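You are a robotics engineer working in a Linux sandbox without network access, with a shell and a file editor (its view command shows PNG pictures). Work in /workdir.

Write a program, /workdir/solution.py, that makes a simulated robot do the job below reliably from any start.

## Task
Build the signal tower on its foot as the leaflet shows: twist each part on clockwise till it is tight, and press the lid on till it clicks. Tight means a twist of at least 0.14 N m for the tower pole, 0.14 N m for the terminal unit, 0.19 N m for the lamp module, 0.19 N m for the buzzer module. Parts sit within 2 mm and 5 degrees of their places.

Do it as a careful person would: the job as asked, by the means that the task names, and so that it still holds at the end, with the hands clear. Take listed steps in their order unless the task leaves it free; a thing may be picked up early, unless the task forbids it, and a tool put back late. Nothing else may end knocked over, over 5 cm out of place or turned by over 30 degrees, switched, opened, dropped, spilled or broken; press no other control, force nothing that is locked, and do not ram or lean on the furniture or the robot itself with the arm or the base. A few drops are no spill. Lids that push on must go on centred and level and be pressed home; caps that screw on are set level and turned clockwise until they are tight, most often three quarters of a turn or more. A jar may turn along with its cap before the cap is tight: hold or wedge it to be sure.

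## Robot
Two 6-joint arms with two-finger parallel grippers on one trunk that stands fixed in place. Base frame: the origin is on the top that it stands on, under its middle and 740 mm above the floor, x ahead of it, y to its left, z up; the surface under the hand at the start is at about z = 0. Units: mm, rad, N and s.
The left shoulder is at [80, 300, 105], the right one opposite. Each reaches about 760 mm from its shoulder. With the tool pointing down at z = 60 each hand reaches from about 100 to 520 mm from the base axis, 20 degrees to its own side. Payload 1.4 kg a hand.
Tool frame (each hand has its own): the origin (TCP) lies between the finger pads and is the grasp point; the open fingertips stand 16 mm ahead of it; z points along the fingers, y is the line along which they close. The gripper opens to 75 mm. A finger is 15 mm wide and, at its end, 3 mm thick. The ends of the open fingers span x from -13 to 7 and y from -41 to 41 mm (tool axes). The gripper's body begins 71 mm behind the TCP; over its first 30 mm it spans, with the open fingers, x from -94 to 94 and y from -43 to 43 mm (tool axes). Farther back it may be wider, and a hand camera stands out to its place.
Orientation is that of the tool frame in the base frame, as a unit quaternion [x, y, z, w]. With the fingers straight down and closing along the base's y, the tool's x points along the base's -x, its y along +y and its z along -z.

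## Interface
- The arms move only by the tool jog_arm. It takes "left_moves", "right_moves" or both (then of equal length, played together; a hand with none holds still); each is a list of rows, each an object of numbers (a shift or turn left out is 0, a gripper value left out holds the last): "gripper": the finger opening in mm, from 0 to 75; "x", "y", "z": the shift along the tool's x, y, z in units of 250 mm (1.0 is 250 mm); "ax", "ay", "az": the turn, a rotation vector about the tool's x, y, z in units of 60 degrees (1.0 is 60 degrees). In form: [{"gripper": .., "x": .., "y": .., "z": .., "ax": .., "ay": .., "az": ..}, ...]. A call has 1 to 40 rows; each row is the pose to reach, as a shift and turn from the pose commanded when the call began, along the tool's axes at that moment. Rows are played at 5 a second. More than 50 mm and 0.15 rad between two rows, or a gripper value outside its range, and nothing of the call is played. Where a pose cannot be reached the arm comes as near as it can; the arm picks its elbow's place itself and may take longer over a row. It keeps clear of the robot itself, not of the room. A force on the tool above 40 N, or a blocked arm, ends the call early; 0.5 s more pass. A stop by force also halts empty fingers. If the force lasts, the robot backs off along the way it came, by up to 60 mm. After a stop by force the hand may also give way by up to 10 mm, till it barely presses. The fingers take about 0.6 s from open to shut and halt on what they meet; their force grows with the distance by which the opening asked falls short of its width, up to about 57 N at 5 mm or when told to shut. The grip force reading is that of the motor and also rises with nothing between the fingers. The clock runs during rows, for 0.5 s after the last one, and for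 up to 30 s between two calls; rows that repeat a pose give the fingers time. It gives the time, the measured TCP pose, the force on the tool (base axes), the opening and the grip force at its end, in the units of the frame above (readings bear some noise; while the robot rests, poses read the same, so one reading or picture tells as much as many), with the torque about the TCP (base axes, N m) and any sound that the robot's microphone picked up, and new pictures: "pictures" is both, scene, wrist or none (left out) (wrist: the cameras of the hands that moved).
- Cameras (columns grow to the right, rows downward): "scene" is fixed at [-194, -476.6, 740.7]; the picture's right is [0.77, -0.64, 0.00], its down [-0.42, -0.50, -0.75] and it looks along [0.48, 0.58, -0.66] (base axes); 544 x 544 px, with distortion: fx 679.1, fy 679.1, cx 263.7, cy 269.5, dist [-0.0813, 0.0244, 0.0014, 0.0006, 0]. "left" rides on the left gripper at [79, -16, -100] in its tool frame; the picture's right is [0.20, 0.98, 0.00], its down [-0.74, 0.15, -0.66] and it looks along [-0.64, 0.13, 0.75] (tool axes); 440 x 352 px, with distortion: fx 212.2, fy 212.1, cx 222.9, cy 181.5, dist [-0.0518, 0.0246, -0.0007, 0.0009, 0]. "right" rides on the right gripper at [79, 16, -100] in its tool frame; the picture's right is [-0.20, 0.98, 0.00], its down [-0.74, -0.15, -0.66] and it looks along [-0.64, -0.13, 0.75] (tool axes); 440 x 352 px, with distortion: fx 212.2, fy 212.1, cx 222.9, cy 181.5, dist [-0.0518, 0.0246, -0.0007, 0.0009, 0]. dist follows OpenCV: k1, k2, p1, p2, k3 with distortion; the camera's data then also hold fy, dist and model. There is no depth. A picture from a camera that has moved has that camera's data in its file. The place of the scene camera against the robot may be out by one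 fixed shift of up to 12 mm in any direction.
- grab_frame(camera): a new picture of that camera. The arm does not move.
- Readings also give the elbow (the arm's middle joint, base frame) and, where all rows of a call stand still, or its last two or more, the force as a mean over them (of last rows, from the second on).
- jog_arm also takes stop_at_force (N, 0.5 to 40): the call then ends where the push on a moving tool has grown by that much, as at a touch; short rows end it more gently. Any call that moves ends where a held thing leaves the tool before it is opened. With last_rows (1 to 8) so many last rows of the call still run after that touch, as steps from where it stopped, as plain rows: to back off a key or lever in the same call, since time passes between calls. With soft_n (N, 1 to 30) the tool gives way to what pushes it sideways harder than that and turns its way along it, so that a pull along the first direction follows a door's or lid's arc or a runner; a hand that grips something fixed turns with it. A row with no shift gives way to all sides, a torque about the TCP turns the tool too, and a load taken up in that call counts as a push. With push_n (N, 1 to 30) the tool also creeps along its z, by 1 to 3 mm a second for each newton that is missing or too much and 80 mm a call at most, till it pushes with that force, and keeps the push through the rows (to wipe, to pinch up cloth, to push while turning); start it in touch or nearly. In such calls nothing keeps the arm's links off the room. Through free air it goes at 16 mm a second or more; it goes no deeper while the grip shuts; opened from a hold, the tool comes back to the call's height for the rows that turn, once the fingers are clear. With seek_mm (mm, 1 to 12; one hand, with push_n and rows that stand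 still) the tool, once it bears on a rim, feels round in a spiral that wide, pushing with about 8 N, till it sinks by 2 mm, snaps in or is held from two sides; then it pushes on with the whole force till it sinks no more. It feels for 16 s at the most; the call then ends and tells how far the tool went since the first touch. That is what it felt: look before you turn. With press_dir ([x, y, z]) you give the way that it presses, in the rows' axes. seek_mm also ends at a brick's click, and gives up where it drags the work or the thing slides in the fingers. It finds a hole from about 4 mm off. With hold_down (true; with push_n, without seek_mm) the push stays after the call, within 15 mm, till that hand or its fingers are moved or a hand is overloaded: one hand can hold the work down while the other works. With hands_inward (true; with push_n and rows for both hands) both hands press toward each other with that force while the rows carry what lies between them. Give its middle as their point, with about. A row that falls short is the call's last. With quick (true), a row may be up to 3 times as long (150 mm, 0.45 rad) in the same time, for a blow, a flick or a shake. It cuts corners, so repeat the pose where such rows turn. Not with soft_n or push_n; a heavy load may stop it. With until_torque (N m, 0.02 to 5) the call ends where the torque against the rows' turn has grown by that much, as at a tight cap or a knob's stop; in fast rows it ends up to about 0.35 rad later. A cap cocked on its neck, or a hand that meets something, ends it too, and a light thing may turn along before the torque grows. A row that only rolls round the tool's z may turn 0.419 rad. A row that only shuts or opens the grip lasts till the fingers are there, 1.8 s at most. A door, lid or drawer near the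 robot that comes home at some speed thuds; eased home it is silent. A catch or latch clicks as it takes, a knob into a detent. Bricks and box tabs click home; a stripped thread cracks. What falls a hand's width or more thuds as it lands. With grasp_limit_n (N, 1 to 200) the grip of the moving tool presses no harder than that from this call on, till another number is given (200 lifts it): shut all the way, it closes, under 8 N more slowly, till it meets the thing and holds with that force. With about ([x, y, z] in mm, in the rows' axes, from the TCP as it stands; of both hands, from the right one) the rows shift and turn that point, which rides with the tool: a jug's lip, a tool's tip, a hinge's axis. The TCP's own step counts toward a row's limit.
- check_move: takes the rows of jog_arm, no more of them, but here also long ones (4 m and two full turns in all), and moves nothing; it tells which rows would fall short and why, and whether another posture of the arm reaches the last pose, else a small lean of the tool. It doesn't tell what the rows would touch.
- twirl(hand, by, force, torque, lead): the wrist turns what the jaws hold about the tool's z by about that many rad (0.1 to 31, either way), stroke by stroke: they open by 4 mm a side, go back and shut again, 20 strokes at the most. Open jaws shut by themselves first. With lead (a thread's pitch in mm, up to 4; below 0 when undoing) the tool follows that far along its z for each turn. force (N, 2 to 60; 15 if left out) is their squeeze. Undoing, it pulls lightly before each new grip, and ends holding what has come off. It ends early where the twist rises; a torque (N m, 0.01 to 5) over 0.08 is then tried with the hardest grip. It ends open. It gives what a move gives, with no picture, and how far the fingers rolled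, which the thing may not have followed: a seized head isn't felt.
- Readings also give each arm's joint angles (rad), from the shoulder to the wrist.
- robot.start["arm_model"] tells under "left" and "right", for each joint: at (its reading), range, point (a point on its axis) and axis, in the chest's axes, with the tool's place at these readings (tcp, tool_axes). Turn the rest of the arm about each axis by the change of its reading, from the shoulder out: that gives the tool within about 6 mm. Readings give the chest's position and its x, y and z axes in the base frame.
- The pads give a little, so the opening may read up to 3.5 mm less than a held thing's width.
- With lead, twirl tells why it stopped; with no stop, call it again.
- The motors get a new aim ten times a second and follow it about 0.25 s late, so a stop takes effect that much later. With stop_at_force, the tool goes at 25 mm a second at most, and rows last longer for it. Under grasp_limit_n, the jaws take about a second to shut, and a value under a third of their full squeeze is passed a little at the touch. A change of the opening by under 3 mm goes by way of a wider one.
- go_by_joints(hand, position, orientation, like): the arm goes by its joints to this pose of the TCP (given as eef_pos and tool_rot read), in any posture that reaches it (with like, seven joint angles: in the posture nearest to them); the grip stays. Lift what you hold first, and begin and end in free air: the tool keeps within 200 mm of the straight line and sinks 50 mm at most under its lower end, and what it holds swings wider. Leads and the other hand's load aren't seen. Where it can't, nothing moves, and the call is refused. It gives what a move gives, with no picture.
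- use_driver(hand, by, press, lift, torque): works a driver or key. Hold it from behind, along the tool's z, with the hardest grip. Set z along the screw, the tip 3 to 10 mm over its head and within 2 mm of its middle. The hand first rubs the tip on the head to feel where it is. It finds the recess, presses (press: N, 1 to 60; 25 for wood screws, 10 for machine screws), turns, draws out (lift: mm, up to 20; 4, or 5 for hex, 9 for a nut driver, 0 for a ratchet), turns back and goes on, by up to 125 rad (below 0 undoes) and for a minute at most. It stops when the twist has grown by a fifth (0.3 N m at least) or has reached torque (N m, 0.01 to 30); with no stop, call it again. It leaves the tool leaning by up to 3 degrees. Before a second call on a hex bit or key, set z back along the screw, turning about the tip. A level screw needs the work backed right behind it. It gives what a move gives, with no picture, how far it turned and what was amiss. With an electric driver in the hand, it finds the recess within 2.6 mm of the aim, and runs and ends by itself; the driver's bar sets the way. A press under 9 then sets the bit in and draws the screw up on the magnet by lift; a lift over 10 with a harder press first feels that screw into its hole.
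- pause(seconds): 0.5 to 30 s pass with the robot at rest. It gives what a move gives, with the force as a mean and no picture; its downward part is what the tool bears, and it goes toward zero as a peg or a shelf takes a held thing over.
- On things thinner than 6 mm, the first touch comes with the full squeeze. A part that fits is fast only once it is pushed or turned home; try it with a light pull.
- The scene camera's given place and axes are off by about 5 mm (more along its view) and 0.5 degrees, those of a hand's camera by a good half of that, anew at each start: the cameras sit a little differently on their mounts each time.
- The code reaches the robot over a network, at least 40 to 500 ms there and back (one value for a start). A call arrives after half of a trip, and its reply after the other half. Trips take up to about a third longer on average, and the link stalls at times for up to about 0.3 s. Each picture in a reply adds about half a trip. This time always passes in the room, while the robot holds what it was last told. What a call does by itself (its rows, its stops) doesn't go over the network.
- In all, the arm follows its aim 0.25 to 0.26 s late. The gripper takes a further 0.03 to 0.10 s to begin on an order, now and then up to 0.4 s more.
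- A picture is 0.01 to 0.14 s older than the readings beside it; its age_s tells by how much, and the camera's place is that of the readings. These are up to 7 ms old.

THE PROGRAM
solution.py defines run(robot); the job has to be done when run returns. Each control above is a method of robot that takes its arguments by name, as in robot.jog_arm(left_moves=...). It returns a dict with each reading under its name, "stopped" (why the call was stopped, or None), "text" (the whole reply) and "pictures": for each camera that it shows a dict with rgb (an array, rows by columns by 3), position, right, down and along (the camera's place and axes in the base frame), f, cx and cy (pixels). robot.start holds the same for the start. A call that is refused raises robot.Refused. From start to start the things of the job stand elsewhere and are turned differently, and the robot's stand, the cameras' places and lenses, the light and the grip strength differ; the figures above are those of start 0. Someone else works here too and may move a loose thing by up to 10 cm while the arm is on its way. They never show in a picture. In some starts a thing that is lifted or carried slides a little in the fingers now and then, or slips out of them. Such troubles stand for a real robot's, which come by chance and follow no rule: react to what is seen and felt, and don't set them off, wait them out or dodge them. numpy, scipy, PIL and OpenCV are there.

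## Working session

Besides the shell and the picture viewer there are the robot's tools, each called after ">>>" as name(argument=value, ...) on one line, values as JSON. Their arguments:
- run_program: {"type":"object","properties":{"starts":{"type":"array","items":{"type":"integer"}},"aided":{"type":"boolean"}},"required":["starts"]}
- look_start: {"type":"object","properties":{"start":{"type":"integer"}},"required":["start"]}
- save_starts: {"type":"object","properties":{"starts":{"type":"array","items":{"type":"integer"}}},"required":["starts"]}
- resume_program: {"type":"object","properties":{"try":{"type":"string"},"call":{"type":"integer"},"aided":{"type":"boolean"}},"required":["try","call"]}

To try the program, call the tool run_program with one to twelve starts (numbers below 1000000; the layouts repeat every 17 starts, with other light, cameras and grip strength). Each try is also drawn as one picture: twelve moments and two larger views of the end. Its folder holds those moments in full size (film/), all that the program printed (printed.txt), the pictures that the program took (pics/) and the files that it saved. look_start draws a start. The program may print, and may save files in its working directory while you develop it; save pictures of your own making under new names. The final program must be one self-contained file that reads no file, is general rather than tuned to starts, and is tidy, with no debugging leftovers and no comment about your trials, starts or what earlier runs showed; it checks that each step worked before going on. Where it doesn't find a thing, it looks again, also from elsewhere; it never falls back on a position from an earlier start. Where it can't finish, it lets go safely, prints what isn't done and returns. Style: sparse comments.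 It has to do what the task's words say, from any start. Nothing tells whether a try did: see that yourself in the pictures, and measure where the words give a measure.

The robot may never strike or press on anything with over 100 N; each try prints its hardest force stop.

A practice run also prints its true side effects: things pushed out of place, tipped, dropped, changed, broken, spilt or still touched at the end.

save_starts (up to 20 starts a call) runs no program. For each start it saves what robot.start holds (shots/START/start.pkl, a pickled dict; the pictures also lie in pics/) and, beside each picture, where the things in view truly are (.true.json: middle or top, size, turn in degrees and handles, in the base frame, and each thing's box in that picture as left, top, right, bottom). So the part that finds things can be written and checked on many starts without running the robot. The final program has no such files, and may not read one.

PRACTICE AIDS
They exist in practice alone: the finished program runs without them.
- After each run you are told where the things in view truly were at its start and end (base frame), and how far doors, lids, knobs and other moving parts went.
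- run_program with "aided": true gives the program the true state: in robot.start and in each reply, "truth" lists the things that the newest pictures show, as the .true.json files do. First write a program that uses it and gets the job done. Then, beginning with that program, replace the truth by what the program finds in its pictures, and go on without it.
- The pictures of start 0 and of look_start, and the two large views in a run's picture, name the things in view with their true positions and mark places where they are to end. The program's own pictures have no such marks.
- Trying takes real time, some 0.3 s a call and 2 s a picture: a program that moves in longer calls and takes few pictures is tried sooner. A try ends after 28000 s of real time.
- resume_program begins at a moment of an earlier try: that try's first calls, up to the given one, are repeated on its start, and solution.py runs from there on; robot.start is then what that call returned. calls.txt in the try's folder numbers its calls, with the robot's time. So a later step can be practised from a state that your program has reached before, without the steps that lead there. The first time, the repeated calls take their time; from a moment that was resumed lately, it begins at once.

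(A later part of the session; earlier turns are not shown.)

```bash
cd /workdir; cat dev/build.py; cat dev/src/1_arm.py; cat dev/src/2_see.py
```

```text
import sys,glob,re
src=''.join(open(f).read() for f in sorted(glob.glob('/workdir/dev/src/[0-9]*.py')))
hooks=open('/workdir/dev/hooks.py').read()
open('/workdir/dev/sol.py','w').write(src+hooks)
if sys.argv[1:]==['final']:
    open('/workdir/solution.py','w').write(''.join(l for l in src.splitlines(True) if not l.lstrip().startswith('note(')))
else:
    open('/workdir/solution.py','w').write(src+hooks+''.join(open('/workdir/dev/'+f).read() for f in sys.argv[1:]))
"""Builds the signal tower: finds the parts with the hand cameras, sets each on, and twists or presses it home."""
from collections import namedtuple

import cv2
import numpy as np
from scipy import ndimage
from scipy.spatial.distance import cdist
from scipy.spatial.transform import Rotation

UP = np.array([0., 0., 1.])


class Mishap(Exception):
    """A step did not work out."""


def rot(axis, angle):
    angle = np.asarray(angle, float)
    i, j = (axis + 1) % 3, (axis + 2) % 3
    R = np.zeros(angle.shape + (3, 3))
    R[..., axis, axis] = 1
    R[..., i, i] = R[..., j, j] = np.cos(angle)
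    R[..., j, i], R[..., i, j] = np.sin(angle), -np.sin(angle)
    return R


def turn(vector):
    return Rotation.from_rotvec(vector).as_matrix()


def log_turn(R):
    return Rotation.from_matrix(R).as_rotvec()


def norm(v):
    return np.linalg.norm(v, axis=-1)


def unit(v):
    return v / (norm(v)[..., None] + 1e-12)


def wrap(angle):
    return (angle + np.pi) % (2 * np.pi) - np.pi


def ramp(x, zero, one):
    return np.clip((x - zero) / (one - zero), 0, 1)


def frame_about(axis):
    """Axes, as rows, whose z is the given direction and whose y is near the old y."""
    y = unit(np.cross(axis, np.cross([1e-4, 1, 0], axis)))
    return np.array([np.cross(y, axis), y, axis])


# ---- The arms ----

# Links of the stretched-up arm, ending at shoulder, elbow, wrist pitch, wrist centre and TCP.
LINKS = np.array([[20, 0, 105], [0, 0, 264], [-60, 0, 245], [0, 0, 74], [44, 0, 166.3]])
JOINT_AXES = (2, 1, 1, 1, 0, 2)
LOWER = np.array([-2.55, -1.53, .46, -1.53, -1.53, -2.05])
UPPER = np.array([2.55, 2.05, 3.05, 1.53, 1.53, 2.05])
SAG = np.array([0, .24, .2, .3, 1., 0]) * 1e-4
# A moving joint trails its command by DROOP plus or minus FRICTION.
FRICTION = np.array([7.5, 14.5, 16, 14, 13, 11.5]) * 1e-3
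DROOP = np.array([0, -1.5, -3.3, -.7, 0, 0]) * 1e-3
# Balls (x, y, z, radius) that cover the hand, in tool axes.
FINGER_BALLS = np.array([[-3, 1.5, 9, 9], [-8, 4, -8, 13], [-14, 7, -32, 19], [-12, 10, -55, 17], [-45, 10, -48, 19],
                         [-75, 10, -58, 16], [-97, 10, -62, 11]])
BODY_BALLS = np.array([[-20, 22, -80, 28], [-20, -22, -80, 28], [-68, 22, -80, 28], [-68, -22, -80, 28], [-44, 0, -110, 32],
                       [-44, 0, -160, 34], [20, 8, -118, 8], [52, 12, -115, 8], [88, 17, -110, 18]])
FULL_GRIP = 200


def forward(q):
    """Joint frames and link ends, seen from the arm's base."""
    frames = [rot(2, q[..., 0])]
    for i in range(1, 6):
        frames.append(frames[-1] @ rot(JOINT_AXES[i], q[..., i]))
    return frames, np.cumsum([frames[i] @ link for i, link in zip((0, 1, 2, 3, 5), LINKS)], 0)


def inverse(p, R):
    wrist = p - R @ LINKS[4]
    swing = np.arctan2(wrist[..., 1], wrist[..., 0])
    M = rot(2, -swing) @ R
    pitch = np.arctan2(M[..., 0, 2], M[..., 2, 2]) % (2 * np.pi)
    out = norm(wrist[..., :2]) - LINKS[0, 0] - LINKS[3, 2] * np.sin(pitch)
    up = wrist[..., 2] - LINKS[0, 2] - LINKS[3, 2] * np.cos(pitch)
    a, b = norm(LINKS[1:3])
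    bend = np.arccos(np.clip((out ** 2 + up ** 2 - a * a - b * b) / (2 * a * b), -1, 1))
    shoulder = np.arctan2(out, up) - np.arctan2(b * np.sin(bend), a + b * np.cos(bend))
    elbow = bend - np.arctan2(LINKS[2, 0], LINKS[2, 2])
    return np.stack([swing, shoulder, elbow, pitch - shoulder - elbow,
                     -np.arcsin(np.clip(M[..., 1, 2], -1, 1)), np.arctan2(M[..., 1, 0], M[..., 1, 1])], -1)


def sag(q):
    frames, ends = forward(q)
    weight = ends[4] - frames[5] @ [45, 0, 90]
    return SAG * np.stack([(np.cross(UP, weight - ends[np.clip(i - 1, 0, 3)]) * frames[i][..., k]).sum(-1)
                           for i, k in enumerate(JOINT_AXES)], -1)


def subdivide(path, pace):
    """Splits a path of joint angles into rows of at most pace times 45 mm and 0.14 rad."""
    rows = [path[0]]
    for a, b in zip(path, path[1:]):
        frames, ends = forward(np.linspace(a, b, 9))
        turns = log_turn(frames[5][:-1].transpose(0, 2, 1) @ frames[5][1:])
        size = 8 * max(norm(np.diff(ends[4], axis=0)).max() / 45, norm(turns).max() / .14, abs(b - a).max() / 2)
        rows.extend(np.linspace(a, b, int(size / pace) + 2)[1:])
    return np.array(rows)


class Arm:
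    def __init__(self, robot, side):
        self.robot, self.side = robot, side
        self.base = np.r_[np.add(robot.start['arm_model'][side]['point'][0], robot.start['chest position'])[:2], 0]
        self.inward = -np.sign(self.base[1])
        self.error = np.zeros(18)
        self.aim = self.held = self.table_colour = None
        self.heard = ''
        self.read(robot.start)
        frames, ends = forward(self.q)
        data = robot.start['pictures'][side]
        self.mount = ((data['position'] - self.base - ends[4]) @ frames[5],
                      turn(log_turn(frames[5].T @ np.array([data['right'], data['down'], data['along']]).T)))

    def read(self, reply):
        self.reply = reply
        self.q = inverse(reply[self.side + '_eef_pos'] - self.base, Rotation.from_quat(reply[self.side + '_tool_rot']).as_matrix())
        self.gap = reply[self.side + '_finger_gap']
        self.torque = reply[self.side + '_torque'][2]
        self.heard += str(reply.get('heard', ''))

    def tool(self, q, error=None):
        """Where the tool truly is at these joint readings."""
        e = self.error if error is None else error
        frames, ends = forward(q + sag(q) + e[..., :6])
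        lean = turn(e[..., 6:9])
        return (lean @ ends[4][..., None])[..., 0] + self.base + e[..., 9:12], lean @ frames[5]

    def camera(self, q, error=None):
        e = self.error if error is None else error
        p, R = self.tool(q, e)
        return p + (R @ (self.mount[0] + e[..., 15:])[..., None])[..., 0], R @ turn(e[..., 12:15]) @ self.mount[1]

    def joints(self, p, R):
        lean = turn(self.error[6:9])
        q = inverse((p - self.base - self.error[9:12]) @ lean, lean.T @ R) - self.error[:6]
        return q - sag(q)

    def posture(self, reach, swing, height, heading, tilt):
        """Joint angles for a TCP given around the base; swing and heading count toward the other arm."""
        p = self.base + rot(2, swing * self.inward)[..., 0] * np.asarray(reach)[..., None] + np.multiply.outer(height, UP)
        return self.joints(p, rot(2, heading * self.inward) @ rot(1, np.pi - tilt))

    def holding(self, grip, thing, spin, lift=0.):
        """Joint angles that bring a grip (a thing in tool axes) to this thing, spun about its axis and lifted."""
        R = frame_about(thing.axis).T @ rot(2, spin) @ frame_about(grip.axis)
        p = thing.origin + np.multiply.outer(lift, UP) - R @ grip.origin
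        return self.joints(p, np.broadcast_to(R, p.shape + (3,)))

    def balls(self, q, gap, load=None):
        """Centres and radii of balls over the hand, its load and, as the last seven, the arm's links."""
        finger = FINGER_BALLS + [0, gap / 2, 0, 0]
        hand = np.r_[finger, finger * [1, -1, 1, 1], BODY_BALLS * [1, self.inward, 1, 1]]
        if load:
            hand = np.r_[hand, [[*(load.origin + load.axis * load.height * k), load.radius + 2] for k in (-.1, .3, .7)]]
        p, R = self.tool(q)
        frames, ends = forward(q + self.error[:6])
        forearm = [ends[1] + frames[2] @ [-60, 0, z] for z in (50, 115, 180)]
        links = np.stack([ends[3] - 68 * frames[3][..., 0], ends[2], *forearm, ends[1], (ends[0] + 2 * ends[1]) / 3], -2)
        centres = np.concatenate([p[..., None, :] + hand[:, :3] @ np.swapaxes(R, -1, -2), links + self.base], -2)
        return centres, np.r_[hand[:, 3], 42, 45, 35, 35, 35, 45, 40]

    def play(self, path, fingers=None, **options):
        """Commands these joint angles in turn (None stands still); tells whether a stop on torque ended it."""
        if self.aim is None:
            frames, ends = forward(self.q)
            self.aim = self.q
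            self.read(self.robot.go_by_joints(hand=self.side, position=(ends[4] + self.base).tolist(),
                                              orientation=Rotation.from_matrix(frames[5]).as_quat().tolist(),
                                              like=list(map(float, self.reply[self.side + '_joint angles']))))
        path = subdivide(np.array([self.aim, *(self.aim if q is None else q for q in path)]), 1)
        for first in range(0, len(path) - 1, 40):
            frames, ends = forward(path[first:first + 41])
            R, p = frames[5], ends[4]
            steps = np.c_[(p[1:] - p[0]) @ R[0] / 250, log_turn(R[0].T @ R[1:]) / np.radians(60)]
            rows = [dict(zip(('x', 'y', 'z', 'ax', 'ay', 'az'), step)) for step in steps.tolist()]
            if fingers is not None:
                rows[0]['gripper'] = float(fingers)
            self.aim = None
            self.read(self.robot.jog_arm(**{self.side + '_moves': rows}, **options))
            stop = self.reply['stopped']
            if stop and 'torque grew' in stop:
                return True
            if stop or 'out of reach' in self.reply['text']:
                raise Mishap(stop or 'the arm fell short')
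        self.aim = path[-1]
        return False

    def move(self, waypoints, pace=.7, **options):
        """Follows the waypoints, leading each joint by its friction."""
        path = subdivide(np.r_[[self.q], waypoints], pace)
        path = path[1:] + DROOP + .85 * FRICTION * np.clip(np.diff(path, axis=0) / .001, -1, 1)
        return self.play([*path, path[-1]], **options)

    def reach(self, q, tolerance=.7):
        """Moves to a posture close by and creeps on until the readings agree with it."""
        self.move([q], .4)
        for _ in range(6):
            (p, R), (p_wanted, R_wanted) = self.tool(self.q), self.tool(q)
            if norm((p - p_wanted) * [1, 1, .5]) < tolerance and norm(log_turn(R @ R_wanted.T)[:2]) < .012 * tolerance:
                return
            error = q - self.q
            pulling = (self.aim - self.q - DROOP) * error > 0
            aim = np.where(pulling, self.aim + .8 * error, q + DROOP + .75 * FRICTION * np.sign(error))
            aim = np.clip(aim, q + DROOP - 2 * FRICTION, q + DROOP + 2 * FRICTION)
            self.play([np.where(abs(error) < .001, self.aim, aim)] * 2)

    def grip(self, width, force=FULL_GRIP):
        self.play([None] * 3, width, grasp_limit_n=force)

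    def look(self):
        self.play([None], pictures='wrist')
        return Picture(self, self.reply['pictures'][self.side])


# ---- The things and how they look ----

def lamp(colour):
    return [(25, .2, 5.5, 'dark'), (24.8, 5.5, 33.5, colour), (24.9, 33.5, 35.2, 'dark'), (20.1, 35.9, 40.8, 'dark')]


# Every thing is a stack of cylinders: radius, bottom, top, material.
SHAPES = {
    'foot': [(36, 0, 3.1, 'dark'), (16, 3.1, 13.8, None), (8.7, 13.8, 22.4, 'steel')],
    'pole': [(12.4, 0, 50.1, 'mirror'), (8.5, 50.3, 59, 'steel')],
    'terminal unit': [(17, .2, 16, 'dark'), (24.8, 16, 35.4, 'dark'), (20.1, 36.1, 41.3, 'dark')],
    'green lamp': lamp('green'),
    'amber lamp': lamp('amber'),
    'red lamp': lamp('red'),
    'buzzer': [(24.9, .1, 35.3, 'steel'), (20.1, 36.1, 41.1, 'grey')],
    'lid': [(24.9, 0, 11.5, 'dark'), (17, 11.5, 14.5, None)],
}
# What gives a thing away, in the order of the search: material, height, distance from the axis and size of the patch.
CUES = {
    'green lamp': ('green', 19, 25, 30),
    'amber lamp': ('amber', 19, 25, 30),
    'red lamp': ('red', 19, 25, 30),
    'foot': ('sheen', 3, 0, 70),
    'lid': ('sheen', 10, 0, 50),
    'buzzer': ('grey', 38, 0, 45),
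    'terminal unit': ('sheen', 34, 0, 50),
    'pole': ('grey', 55, 0, 18),
}
MATERIALS = ('dark', 'sheen', 'green', 'amber', 'red', 'grey', 'steel', 'mirror', 'table')
HAND_SHADOW = 200
FINGER = np.array([[7, 0, 16], [-13, 0, 16], [7, 3, 16], [-13, 3, 16], [5, 0, -57], [5, 20, -57], [-105, 0, -62], [-105, 20, -62]])
GRID = np.stack(np.meshgrid(np.arange(-80, 640, 3.), np.arange(-620, 620, 3.), [0], indexing='ij'), -1)[:, :, 0]


def likeness(colour):
    """How much log colours, taken relative to the table's, look like each material."""
    r, g, b = np.moveaxis(colour, -1, 0)
    light = (r + g + b) / 3
    plain = ramp(abs(r - g + .08), .4, .2)
    dark = plain * ramp(light, -.3, -.65)
    grey = plain * ramp(b - r, .06, .18) * ramp(b - r, .9, .6) * ramp(light, -1., -.6)
    return np.stack([dark, np.maximum(dark, .8 * grey),
                     ramp(g - r, .15, .4) * ramp(g - b, .08, .22),
                     ramp(g - b, .12, .3) * ramp(r - g, .1, .25) * ramp(r - g, .8, .6),
                     ramp(r - g, .2, .45) * ramp(g - b, .18, .08),
                     grey, np.maximum(grey, .4 * plain), plain * ramp(light, -1.3, -.8),
                     ramp(abs(b - r), .15, .08) * ramp(abs(r - g), .1, .05) * ramp(light, -1., -.7)], -1)


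class Thing:
    def __init__(self, shape, origin, axis=UP):
        self.shape, self.origin, self.axis = shape, np.array(origin, float), np.array(axis, float)
        self.height = shape[-1][2]
        self.radius = max(ring[0] for ring in shape)
        self.middle = self.origin + self.axis * self.height / 2

    def shifted(self, shift):
        return Thing(self.shape, self.origin + shift, self.axis)

    def out_of(self, p, R):
        return Thing(self.shape, p + R @ self.origin, R @ self.axis)

    def within(self, p, R):
        return Thing(self.shape, (self.origin - p) @ R, self.axis @ R)

    def solids(self):
        """The shape with rings of about the same radius joined."""
        solids = []
        for r, low, high, _ in self.shape:
            if solids and abs(solids[-1][0] - r) < 6:
                solids[-1] = (max(r, solids[-1][0]), solids[-1][1], high)
            else:
                solids.append((r, low, high))
        return solids

    def distance(self, points):
        z = (points - self.origin) @ self.axis
        out = np.sqrt(np.maximum(((points - self.origin) ** 2).sum(-1) - z ** 2, 0))
        gaps = [(out - r, np.maximum(low - z, z - high)) for r, low, high in self.solids()]
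        return np.min([np.where((a > 0) & (b > 0), np.hypot(a, b), np.maximum(a, b)) for a, b in gaps], 0)

    def rims(self):
        out = rot(2, np.arange(20) * np.pi / 10)[:, 0] @ frame_about(self.axis)
        return [self.origin + np.concatenate([(r + 1.5) * out + z * self.axis for z in (low - 1, high + 1)])
                for r, low, high in self.solids()]

    def hides(self, points, eye):
        start, ray = points - self.origin, eye - points
        z, dz = start @ self.axis, ray @ self.axis + 1e-9
        start, ray = start - np.outer(z, self.axis), ray - np.outer(dz, self.axis)
        r, low, high = np.array([ring[:3] for ring in self.shape], float).T[..., None]
        enter, leave = np.sort(np.clip([(low - z) / dz, (high - z) / dz], 0, 1), 0)
        t = np.clip(-(start * ray).sum(1) / ((ray * ray).sum(1) + 1e-9), enter, leave)
        return ((leave > enter) & (norm(start + t[..., None] * ray) < r)).any(0)

    def outline(self, eye, step):
        """Visible edge points, with their tangents, the way to the inside and its material."""
        front = eye - self.origin
        front -= self.axis * (front @ self.axis)
        distance, front = norm(front) + 1e-9, unit(front)
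        side = np.cross(self.axis, front)
        edges = []
        for r, low, high, material in self.shape:
            if material is None:
                continue
            if material in ('steel', 'grey') and norm(eye - self.middle) < HAND_SHADOW:
                material = 'sheen'
            angle = np.linspace(0, 2 * np.pi, int(2 * np.pi * r / step), endpoint=False)
            graze = np.arccos(min(r / distance, 1))
            heights = np.arange(low + step / 2, high - 1, step)
            for a, z, inward in ((angle, low, 1), (angle, high, -1), (graze, heights, 0), (-graze, heights, 0)):
                a, z = np.broadcast_arrays(a, z)
                out = np.outer(np.cos(a), front) + np.outer(np.sin(a), side)
                edges.append((self.origin + r * out + np.outer(z, self.axis), out,
                              np.cross(self.axis, out) if inward else np.tile(self.axis, (len(a), 1)),
                              inward * self.axis - .3 * out,
                              np.full(len(a), MATERIALS.index('sheen' if material == 'dark' and inward < 0 else material))))
        points, out, tangent, inward, material = map(np.concatenate, zip(*edges))
        seen = ~self.hides(points + .3 * out + .2 * unit(eye - points), eye)
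        return points[seen], tangent[seen], inward[seen], material[seen]


class Picture:
    def __init__(self, arm, data):
        self.arm, self.q, self.gap, self.lens = arm, arm.q, arm.gap, data
        self.image = data['rgb'].astype(np.float32)
        self.jitter = np.zeros(6)
        self.aim()
        self.blocked = np.zeros(self.image.shape[:2], np.uint8)
        body = [[x, y, z] for x in (-105, 3) for y in (-52, 52) for z in (-65, -90)]
        finger = FINGER + [0, self.gap / 2, 0]
        for solid in (body, finger, finger * [1, -1, 1]):
            self.cover(self.blocked, solid @ self.tool[1].T + self.tool[0])
        self.blocked = cv2.dilate(self.blocked, np.ones((9, 9), np.uint8))

    def aim(self):
        self.eye, self.axes = self.arm.camera(self.q + self.jitter)
        self.tool = self.arm.tool(self.q + self.jitter)

    def project(self, points):
        X = (points - self.eye) @ self.axes
        x, y = np.moveaxis(np.clip(X[..., :2] / np.maximum(X[..., 2:], 1), -2, 2), -1, 0)
        k1, k2, p1, p2, k3 = self.lens['dist']
        r2 = x * x + y * y
        scale = 1 + r2 * (k1 + r2 * (k2 + r2 * k3))
        return np.stack([self.lens['f'] * (x * scale + 2 * p1 * x * y + p2 * (r2 + 2 * x * x)) + self.lens['cx'],
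                         self.lens['fy'] * (y * scale + 2 * p2 * x * y + p1 * (r2 + 2 * y * y)) + self.lens['cy']], -1)

    def cover(self, mask, points):
        if ((points - self.eye) @ self.axes[:, 2]).min() > 10:
            cv2.fillConvexPoly(mask, cv2.convexHull(self.project(points).round().astype(np.int32)), 1)

    def in_view(self, points, covered_by=()):
        covered = np.zeros_like(self.blocked)
        for thing in covered_by:
            for rim in thing.rims():
                self.cover(covered, rim)
        uv = self.project(points)
        size = np.array(self.blocked.shape[::-1])
        u, v = np.moveaxis(np.clip(uv, 0, size - 1).astype(int), -1, 0)
        local = (points - self.tool[0]) @ self.tool[1]
        between = (abs(local[..., 1]) < self.gap / 2 + 4) & (local[..., 2] > -45) & (norm(local) < 70)
        ahead = (points - self.eye) @ self.axes[:, 2] > 10
        return ahead & ((uv > 4) & (uv < size - 5)).all(-1) & (between | (self.blocked[v, u] == 0)) & (covered[v, u] == 0)

    def sample(self, uv, image=None):
        grid = uv.reshape(len(uv), -1, 2).astype(np.float32)
        image = self.image if image is None else image
        values = cv2.remap(image, grid, None, cv2.INTER_LINEAR, borderMode=cv2.BORDER_REPLICATE)
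        return values.reshape(uv.shape[:-1] + image.shape[2:])

    def colour(self, uv):
        return np.log(self.sample(uv) + 12) - self.arm.table_colour

    def edges(self, thing, others=(), step=3.):
        """The outline in view: points, outward normals in the picture, materials, and how complete it is."""
        points, tangent, inward, material = thing.outline(self.eye, step)
        seen = self.in_view(points, [o for o in others if norm(o.middle - self.eye) < norm(thing.middle - self.eye)])
        points, tangent, inward, material = points[seen], tangent[seen], inward[seen], material[seen]
        uv = self.project(points)
        normal = unit((self.project(points + tangent) - uv) @ rot(2, np.pi / 2)[:2, :2])
        normal *= -np.sign(((self.project(points + inward) - uv) * normal).sum(1))[:, None]
        return points, normal, material, min(1, len(points) / np.clip(len(seen), 30, 600 / step))

    def response(self, uv, normal, material):
        deep, inner, outer, far = (self.colour(uv + d * normal) for d in (-3, -1.2, 1.2, 3))
        step = inner - outer - .4 * (deep - far)
        contrast = norm(step) + 1.5 * norm(np.diff(step, axis=-1))
        fits = np.maximum(*(likeness(c)[..., np.arange(len(material)), material] for c in (inner, deep)))
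        return contrast ** 2 / (contrast ** 2 + .03) * fits

    def score(self, thing, others=()):
        points, normal, material, share = self.edges(thing, others)
        return self.response(self.project(points), normal, material).mean() if share > .3 else 0

    def match(self, thing, reach, depth=0., others=(), plane=None):
        """Slides an outline across the line of sight, or in the plane with this normal; gives the best score and place."""
        points, normal, material, share = self.edges(thing, others, 5.)
        if share < .45:
            return 0, thing
        ray = thing.middle - self.eye
        pixel = norm(ray) / self.lens['f']
        steps = (1.4 * pixel, 1.4 * pixel, norm(ray) * pixel / thing.radius)
        spans = [np.arange(-round(r / s), round(r / s) + 1) * s for r, s in zip((reach, reach, depth), steps)]
        shifts = np.stack(np.meshgrid(*spans), -1).reshape(-1, 3) @ frame_about(unit(ray) if plane is None else plane)
        scores = np.concatenate([self.response(self.project(points + batch[:, None]), normal, material).mean(1)
                                 for batch in np.array_split(shifts, len(shifts) // 1000 + 1)])
        return scores.max(), thing.shifted(shifts[scores.argmax()])

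    def measure(self, thing, others=(), shift=3., lean=.03, start=None):
        """Fits the outline to the edges, keeping near the given pose by about this shift and lean."""
        moved = np.zeros(6)
        if start:
            moved, thing = np.r_[start.origin - thing.origin, np.cross(thing.axis, start.axis)], start
        offsets = np.arange(-3.5, 3.6, .5)
        prior = 1 / np.r_[np.full(3, shift), np.full(3, lean), .25] ** 2
        for window in (1.6, 1.2, 1.):
            points, normal, material, _ = self.edges(thing, others)
            if len(points) < 15:
                return None
            uv = self.project(points)[:, None] + offsets[:, None] * normal[:, None]
            profile = self.sample(uv)
            slope = norm(profile[:, 2:] - profile[:, :-2])
            inside = likeness(self.colour(uv[:, 1:-1] - 1.5 * normal[:, None]))[np.arange(len(uv)), :, material]
            peaks = (slope[:, 1:-1] >= slope[:, 2:]) & (slope[:, 1:-1] > slope[:, :-2])
            merit = peaks * (np.sqrt(slope) * (.1 + inside) * np.exp(-.5 * (offsets[1:-1] / window) ** 2))[:, 1:-1]
            rows, k = np.arange(len(uv)), merit.argmax(1) + 1
            before, peak, after = slope[rows, k - 1], slope[rows, k], slope[rows, k + 1]
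            error = offsets[k + 1] + .25 * (after - before) / np.maximum(2 * peak - before - after, 1e-3)
            trust = peaks.any(1) * peak ** 2 / (peak ** 2 + 18 ** 2) * (.1 + inside[rows, k])
            J = np.stack([((self.project(points + d) - self.project(points - d)) * normal).sum(1) / 2 for d in np.eye(3)], 1)
            J = np.c_[J, np.cross(points - thing.origin, J), np.ones(len(J))]
            step = np.zeros(7)
            for scale in (1.5, .8, .5, .5):
                weight = trust / (1 + ((error - J @ step) / scale) ** 2) ** 2
                weight *= 12 / .3 ** 2 / max(weight.sum(), 25)
                H, g = J.T * weight @ J, J.T * weight @ error
                step = np.linalg.solve(H + np.diag(prior), g - prior * np.r_[moved, 0])
            moved += step[:6]
            thing = Thing(thing.shape, thing.origin + step[:3], turn(step[3:6]) @ thing.axis)
        # The seventh unknown, how far blur swells the outline, is eliminated.
        H[6, 6] += prior[6]
        g = g[:6] - H[:6, 6] * g[6] / H[6, 6]
        H = H[:6, :6] - np.outer(H[:6, 6], H[:6, 6]) / H[6, 6]
        L = np.linalg.cholesky(H + 1e-6 * np.eye(6)).T
        return Sighting(self, thing, L, np.linalg.solve(L.T, g - H @ step[:6]))


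class Sighting:
    """What one picture tells of a thing's pose: the fit, and equations for it in the camera's frame."""

    def __init__(self, picture, fitted, equations, target):
        self.picture, self.fitted, self.target = picture, fitted, target
        self.seen = fitted.within(picture.eye, picture.axes)
        self.equations = equations @ np.kron(np.eye(2), picture.axes)

    def residual(self, eye, axes, origin):
        origin = ((origin - eye)[..., None, :] @ axes)[..., 0, :]
        offset = np.concatenate([origin - self.seen.origin, np.cross(self.seen.axis, UP @ axes)], -1)
        return offset @ self.equations.T - self.target


# Spread of an arm's errors: joint zeros, base turn and shift, camera turn and shift.
ERROR_SPREAD = np.array([.008, .012, .012, .04, .04, .04, .006, .015, .006, 10, 4, 6, .006, .006, .006, 3, 3, 3])
JITTER = .0015


def calibrate(arms, places, sightings):
    """Finds the arms' errors and the places of standing things together, from (name, sighting) pairs."""
    pictures, names = list(dict.fromkeys(s.picture for _, s in sightings)), list(places)
    first_picture = 18 * len(arms)
    first_place = first_picture + 6 * len(pictures)
    spread = np.r_[np.tile(ERROR_SPREAD, len(arms)), np.full(6 * len(pictures), JITTER), np.full(2 * len(names), 200)]
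    nudges = np.r_[np.zeros((1, 18)), np.diag(ERROR_SPREAD * .01)]
    for scale in (30, 10, 5, 3, 3):
        x = np.concatenate([a.error for a in arms] + [p.jitter for p in pictures] + [np.zeros(2 * len(names))])
        H, g = np.diag(spread ** -2.), -x * spread ** -2.
        cameras = {p: p.arm.camera(p.q + p.jitter, p.arm.error + nudges) for p in pictures}
        for name, s in sightings:
            eye, axes = cameras[s.picture]
            r = s.residual(eye, axes, places[name])
            by_arm = (r[1:] - r[0]).T / (ERROR_SPREAD * .01)
            J = np.c_[by_arm, by_arm[:, :6], s.equations[:, :3] @ axes[0].T[:, :2]]
            at = np.r_[18 * arms.index(s.picture.arm) + np.arange(18), first_picture + 6 * pictures.index(s.picture) + np.arange(6),
                       first_place + 2 * names.index(name) + np.arange(2)]
            weight = 1 / (1 + (norm(r[0]) / scale) ** 2)
            H[np.ix_(at, at)] += weight * J.T @ J
            g[at] -= weight * J.T @ r[0]
        step = np.linalg.solve(H, g)
        for arm, d in zip(arms, step[:first_picture].reshape(-1, 18)):
            arm.error = arm.error + d
        for picture, d in zip(pictures, step[first_picture:first_place].reshape(-1, 6)):
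            picture.jitter = picture.jitter + d
        for name, d in zip(names, step[first_place:].reshape(-1, 2)):
            places[name] = places[name] + [*d, 0]


def candidates(pictures, name, count, others=()):
    """Places on the table where the pictures agree on this thing's cue, with the cue's strength."""
    material, height, radius, size = CUES[name]
    points = GRID + height * UP
    total, views = np.zeros((2,) + GRID.shape[:2])
    for picture in pictures:
        near = points + radius * unit((picture.eye - points) * [1, 1, 0])
        weight = picture.in_view(near, others) * np.minimum(1, 300 / norm(near - picture.eye)) ** 2
        total += weight * likeness(picture.colour(picture.project(near)))[..., MATERIALS.index(material)]
        views += weight
    agreed = total / (views + .2)
    cue = cv2.GaussianBlur(agreed, None, size / 12) - cv2.GaussianBlur(agreed, None, size / 5)
    peaks = (cue == cv2.dilate(cue, np.ones((9, 9)))) & (cue > .03)
    for thing in others:
        peaks &= norm((GRID - thing.middle)[..., :2]) > thing.radius + SHAPES[name][0][0] - 12
    best = np.argsort(-cue[peaks])[:count]
    return zip(GRID[peaks][best], cue[peaks][best])


def search(pictures, name, others):
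    """The likeliest place of a standing thing, or None."""
    span = np.arange(-14, 15, 2.)
    shifts = np.stack(np.meshgrid(span, span, [0]), -1).reshape(-1, 3)
    found = []
    for point, cue in candidates(pictures, name, 10, others):
        thing = Thing(SHAPES[name], point)
        total, views = np.zeros((len(span), len(span))), .15
        ring = point + rot(2, np.arange(20) * np.pi / 10) @ [thing.radius + 16, 0, 0]
        bare = np.zeros(20)
        for picture in pictures:
            points, normal, material, share = picture.edges(thing, others, 5.)
            if share > .45:
                weight = share * min(1, 300 / norm(picture.eye - point)) ** 2
                scores = picture.response(picture.project(points + shifts[:, None]), normal, material).mean(1)
                total += weight * cv2.dilate(scores.reshape(total.shape), cv2.getStructuringElement(cv2.MORPH_CROSS, (3, 3)))
                views += weight
                bare = np.maximum(bare, picture.in_view(ring) * likeness(picture.colour(picture.project(ring)))[:, -1])
        total = cv2.GaussianBlur(total, (3, 3), .5) / views
        found.append((total.max() * bare.mean() * cue ** .3, thing.shifted(shifts[total.argmax()])))
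    note('search', name, [(round(float(s), 2), t.origin[:2].round().tolist()) for s, t in sorted(found, key=lambda f: -f[0])[:3]])
    score, thing = max(found, key=lambda f: f[0], default=(0, None))
    return thing if score > .15 else None
```

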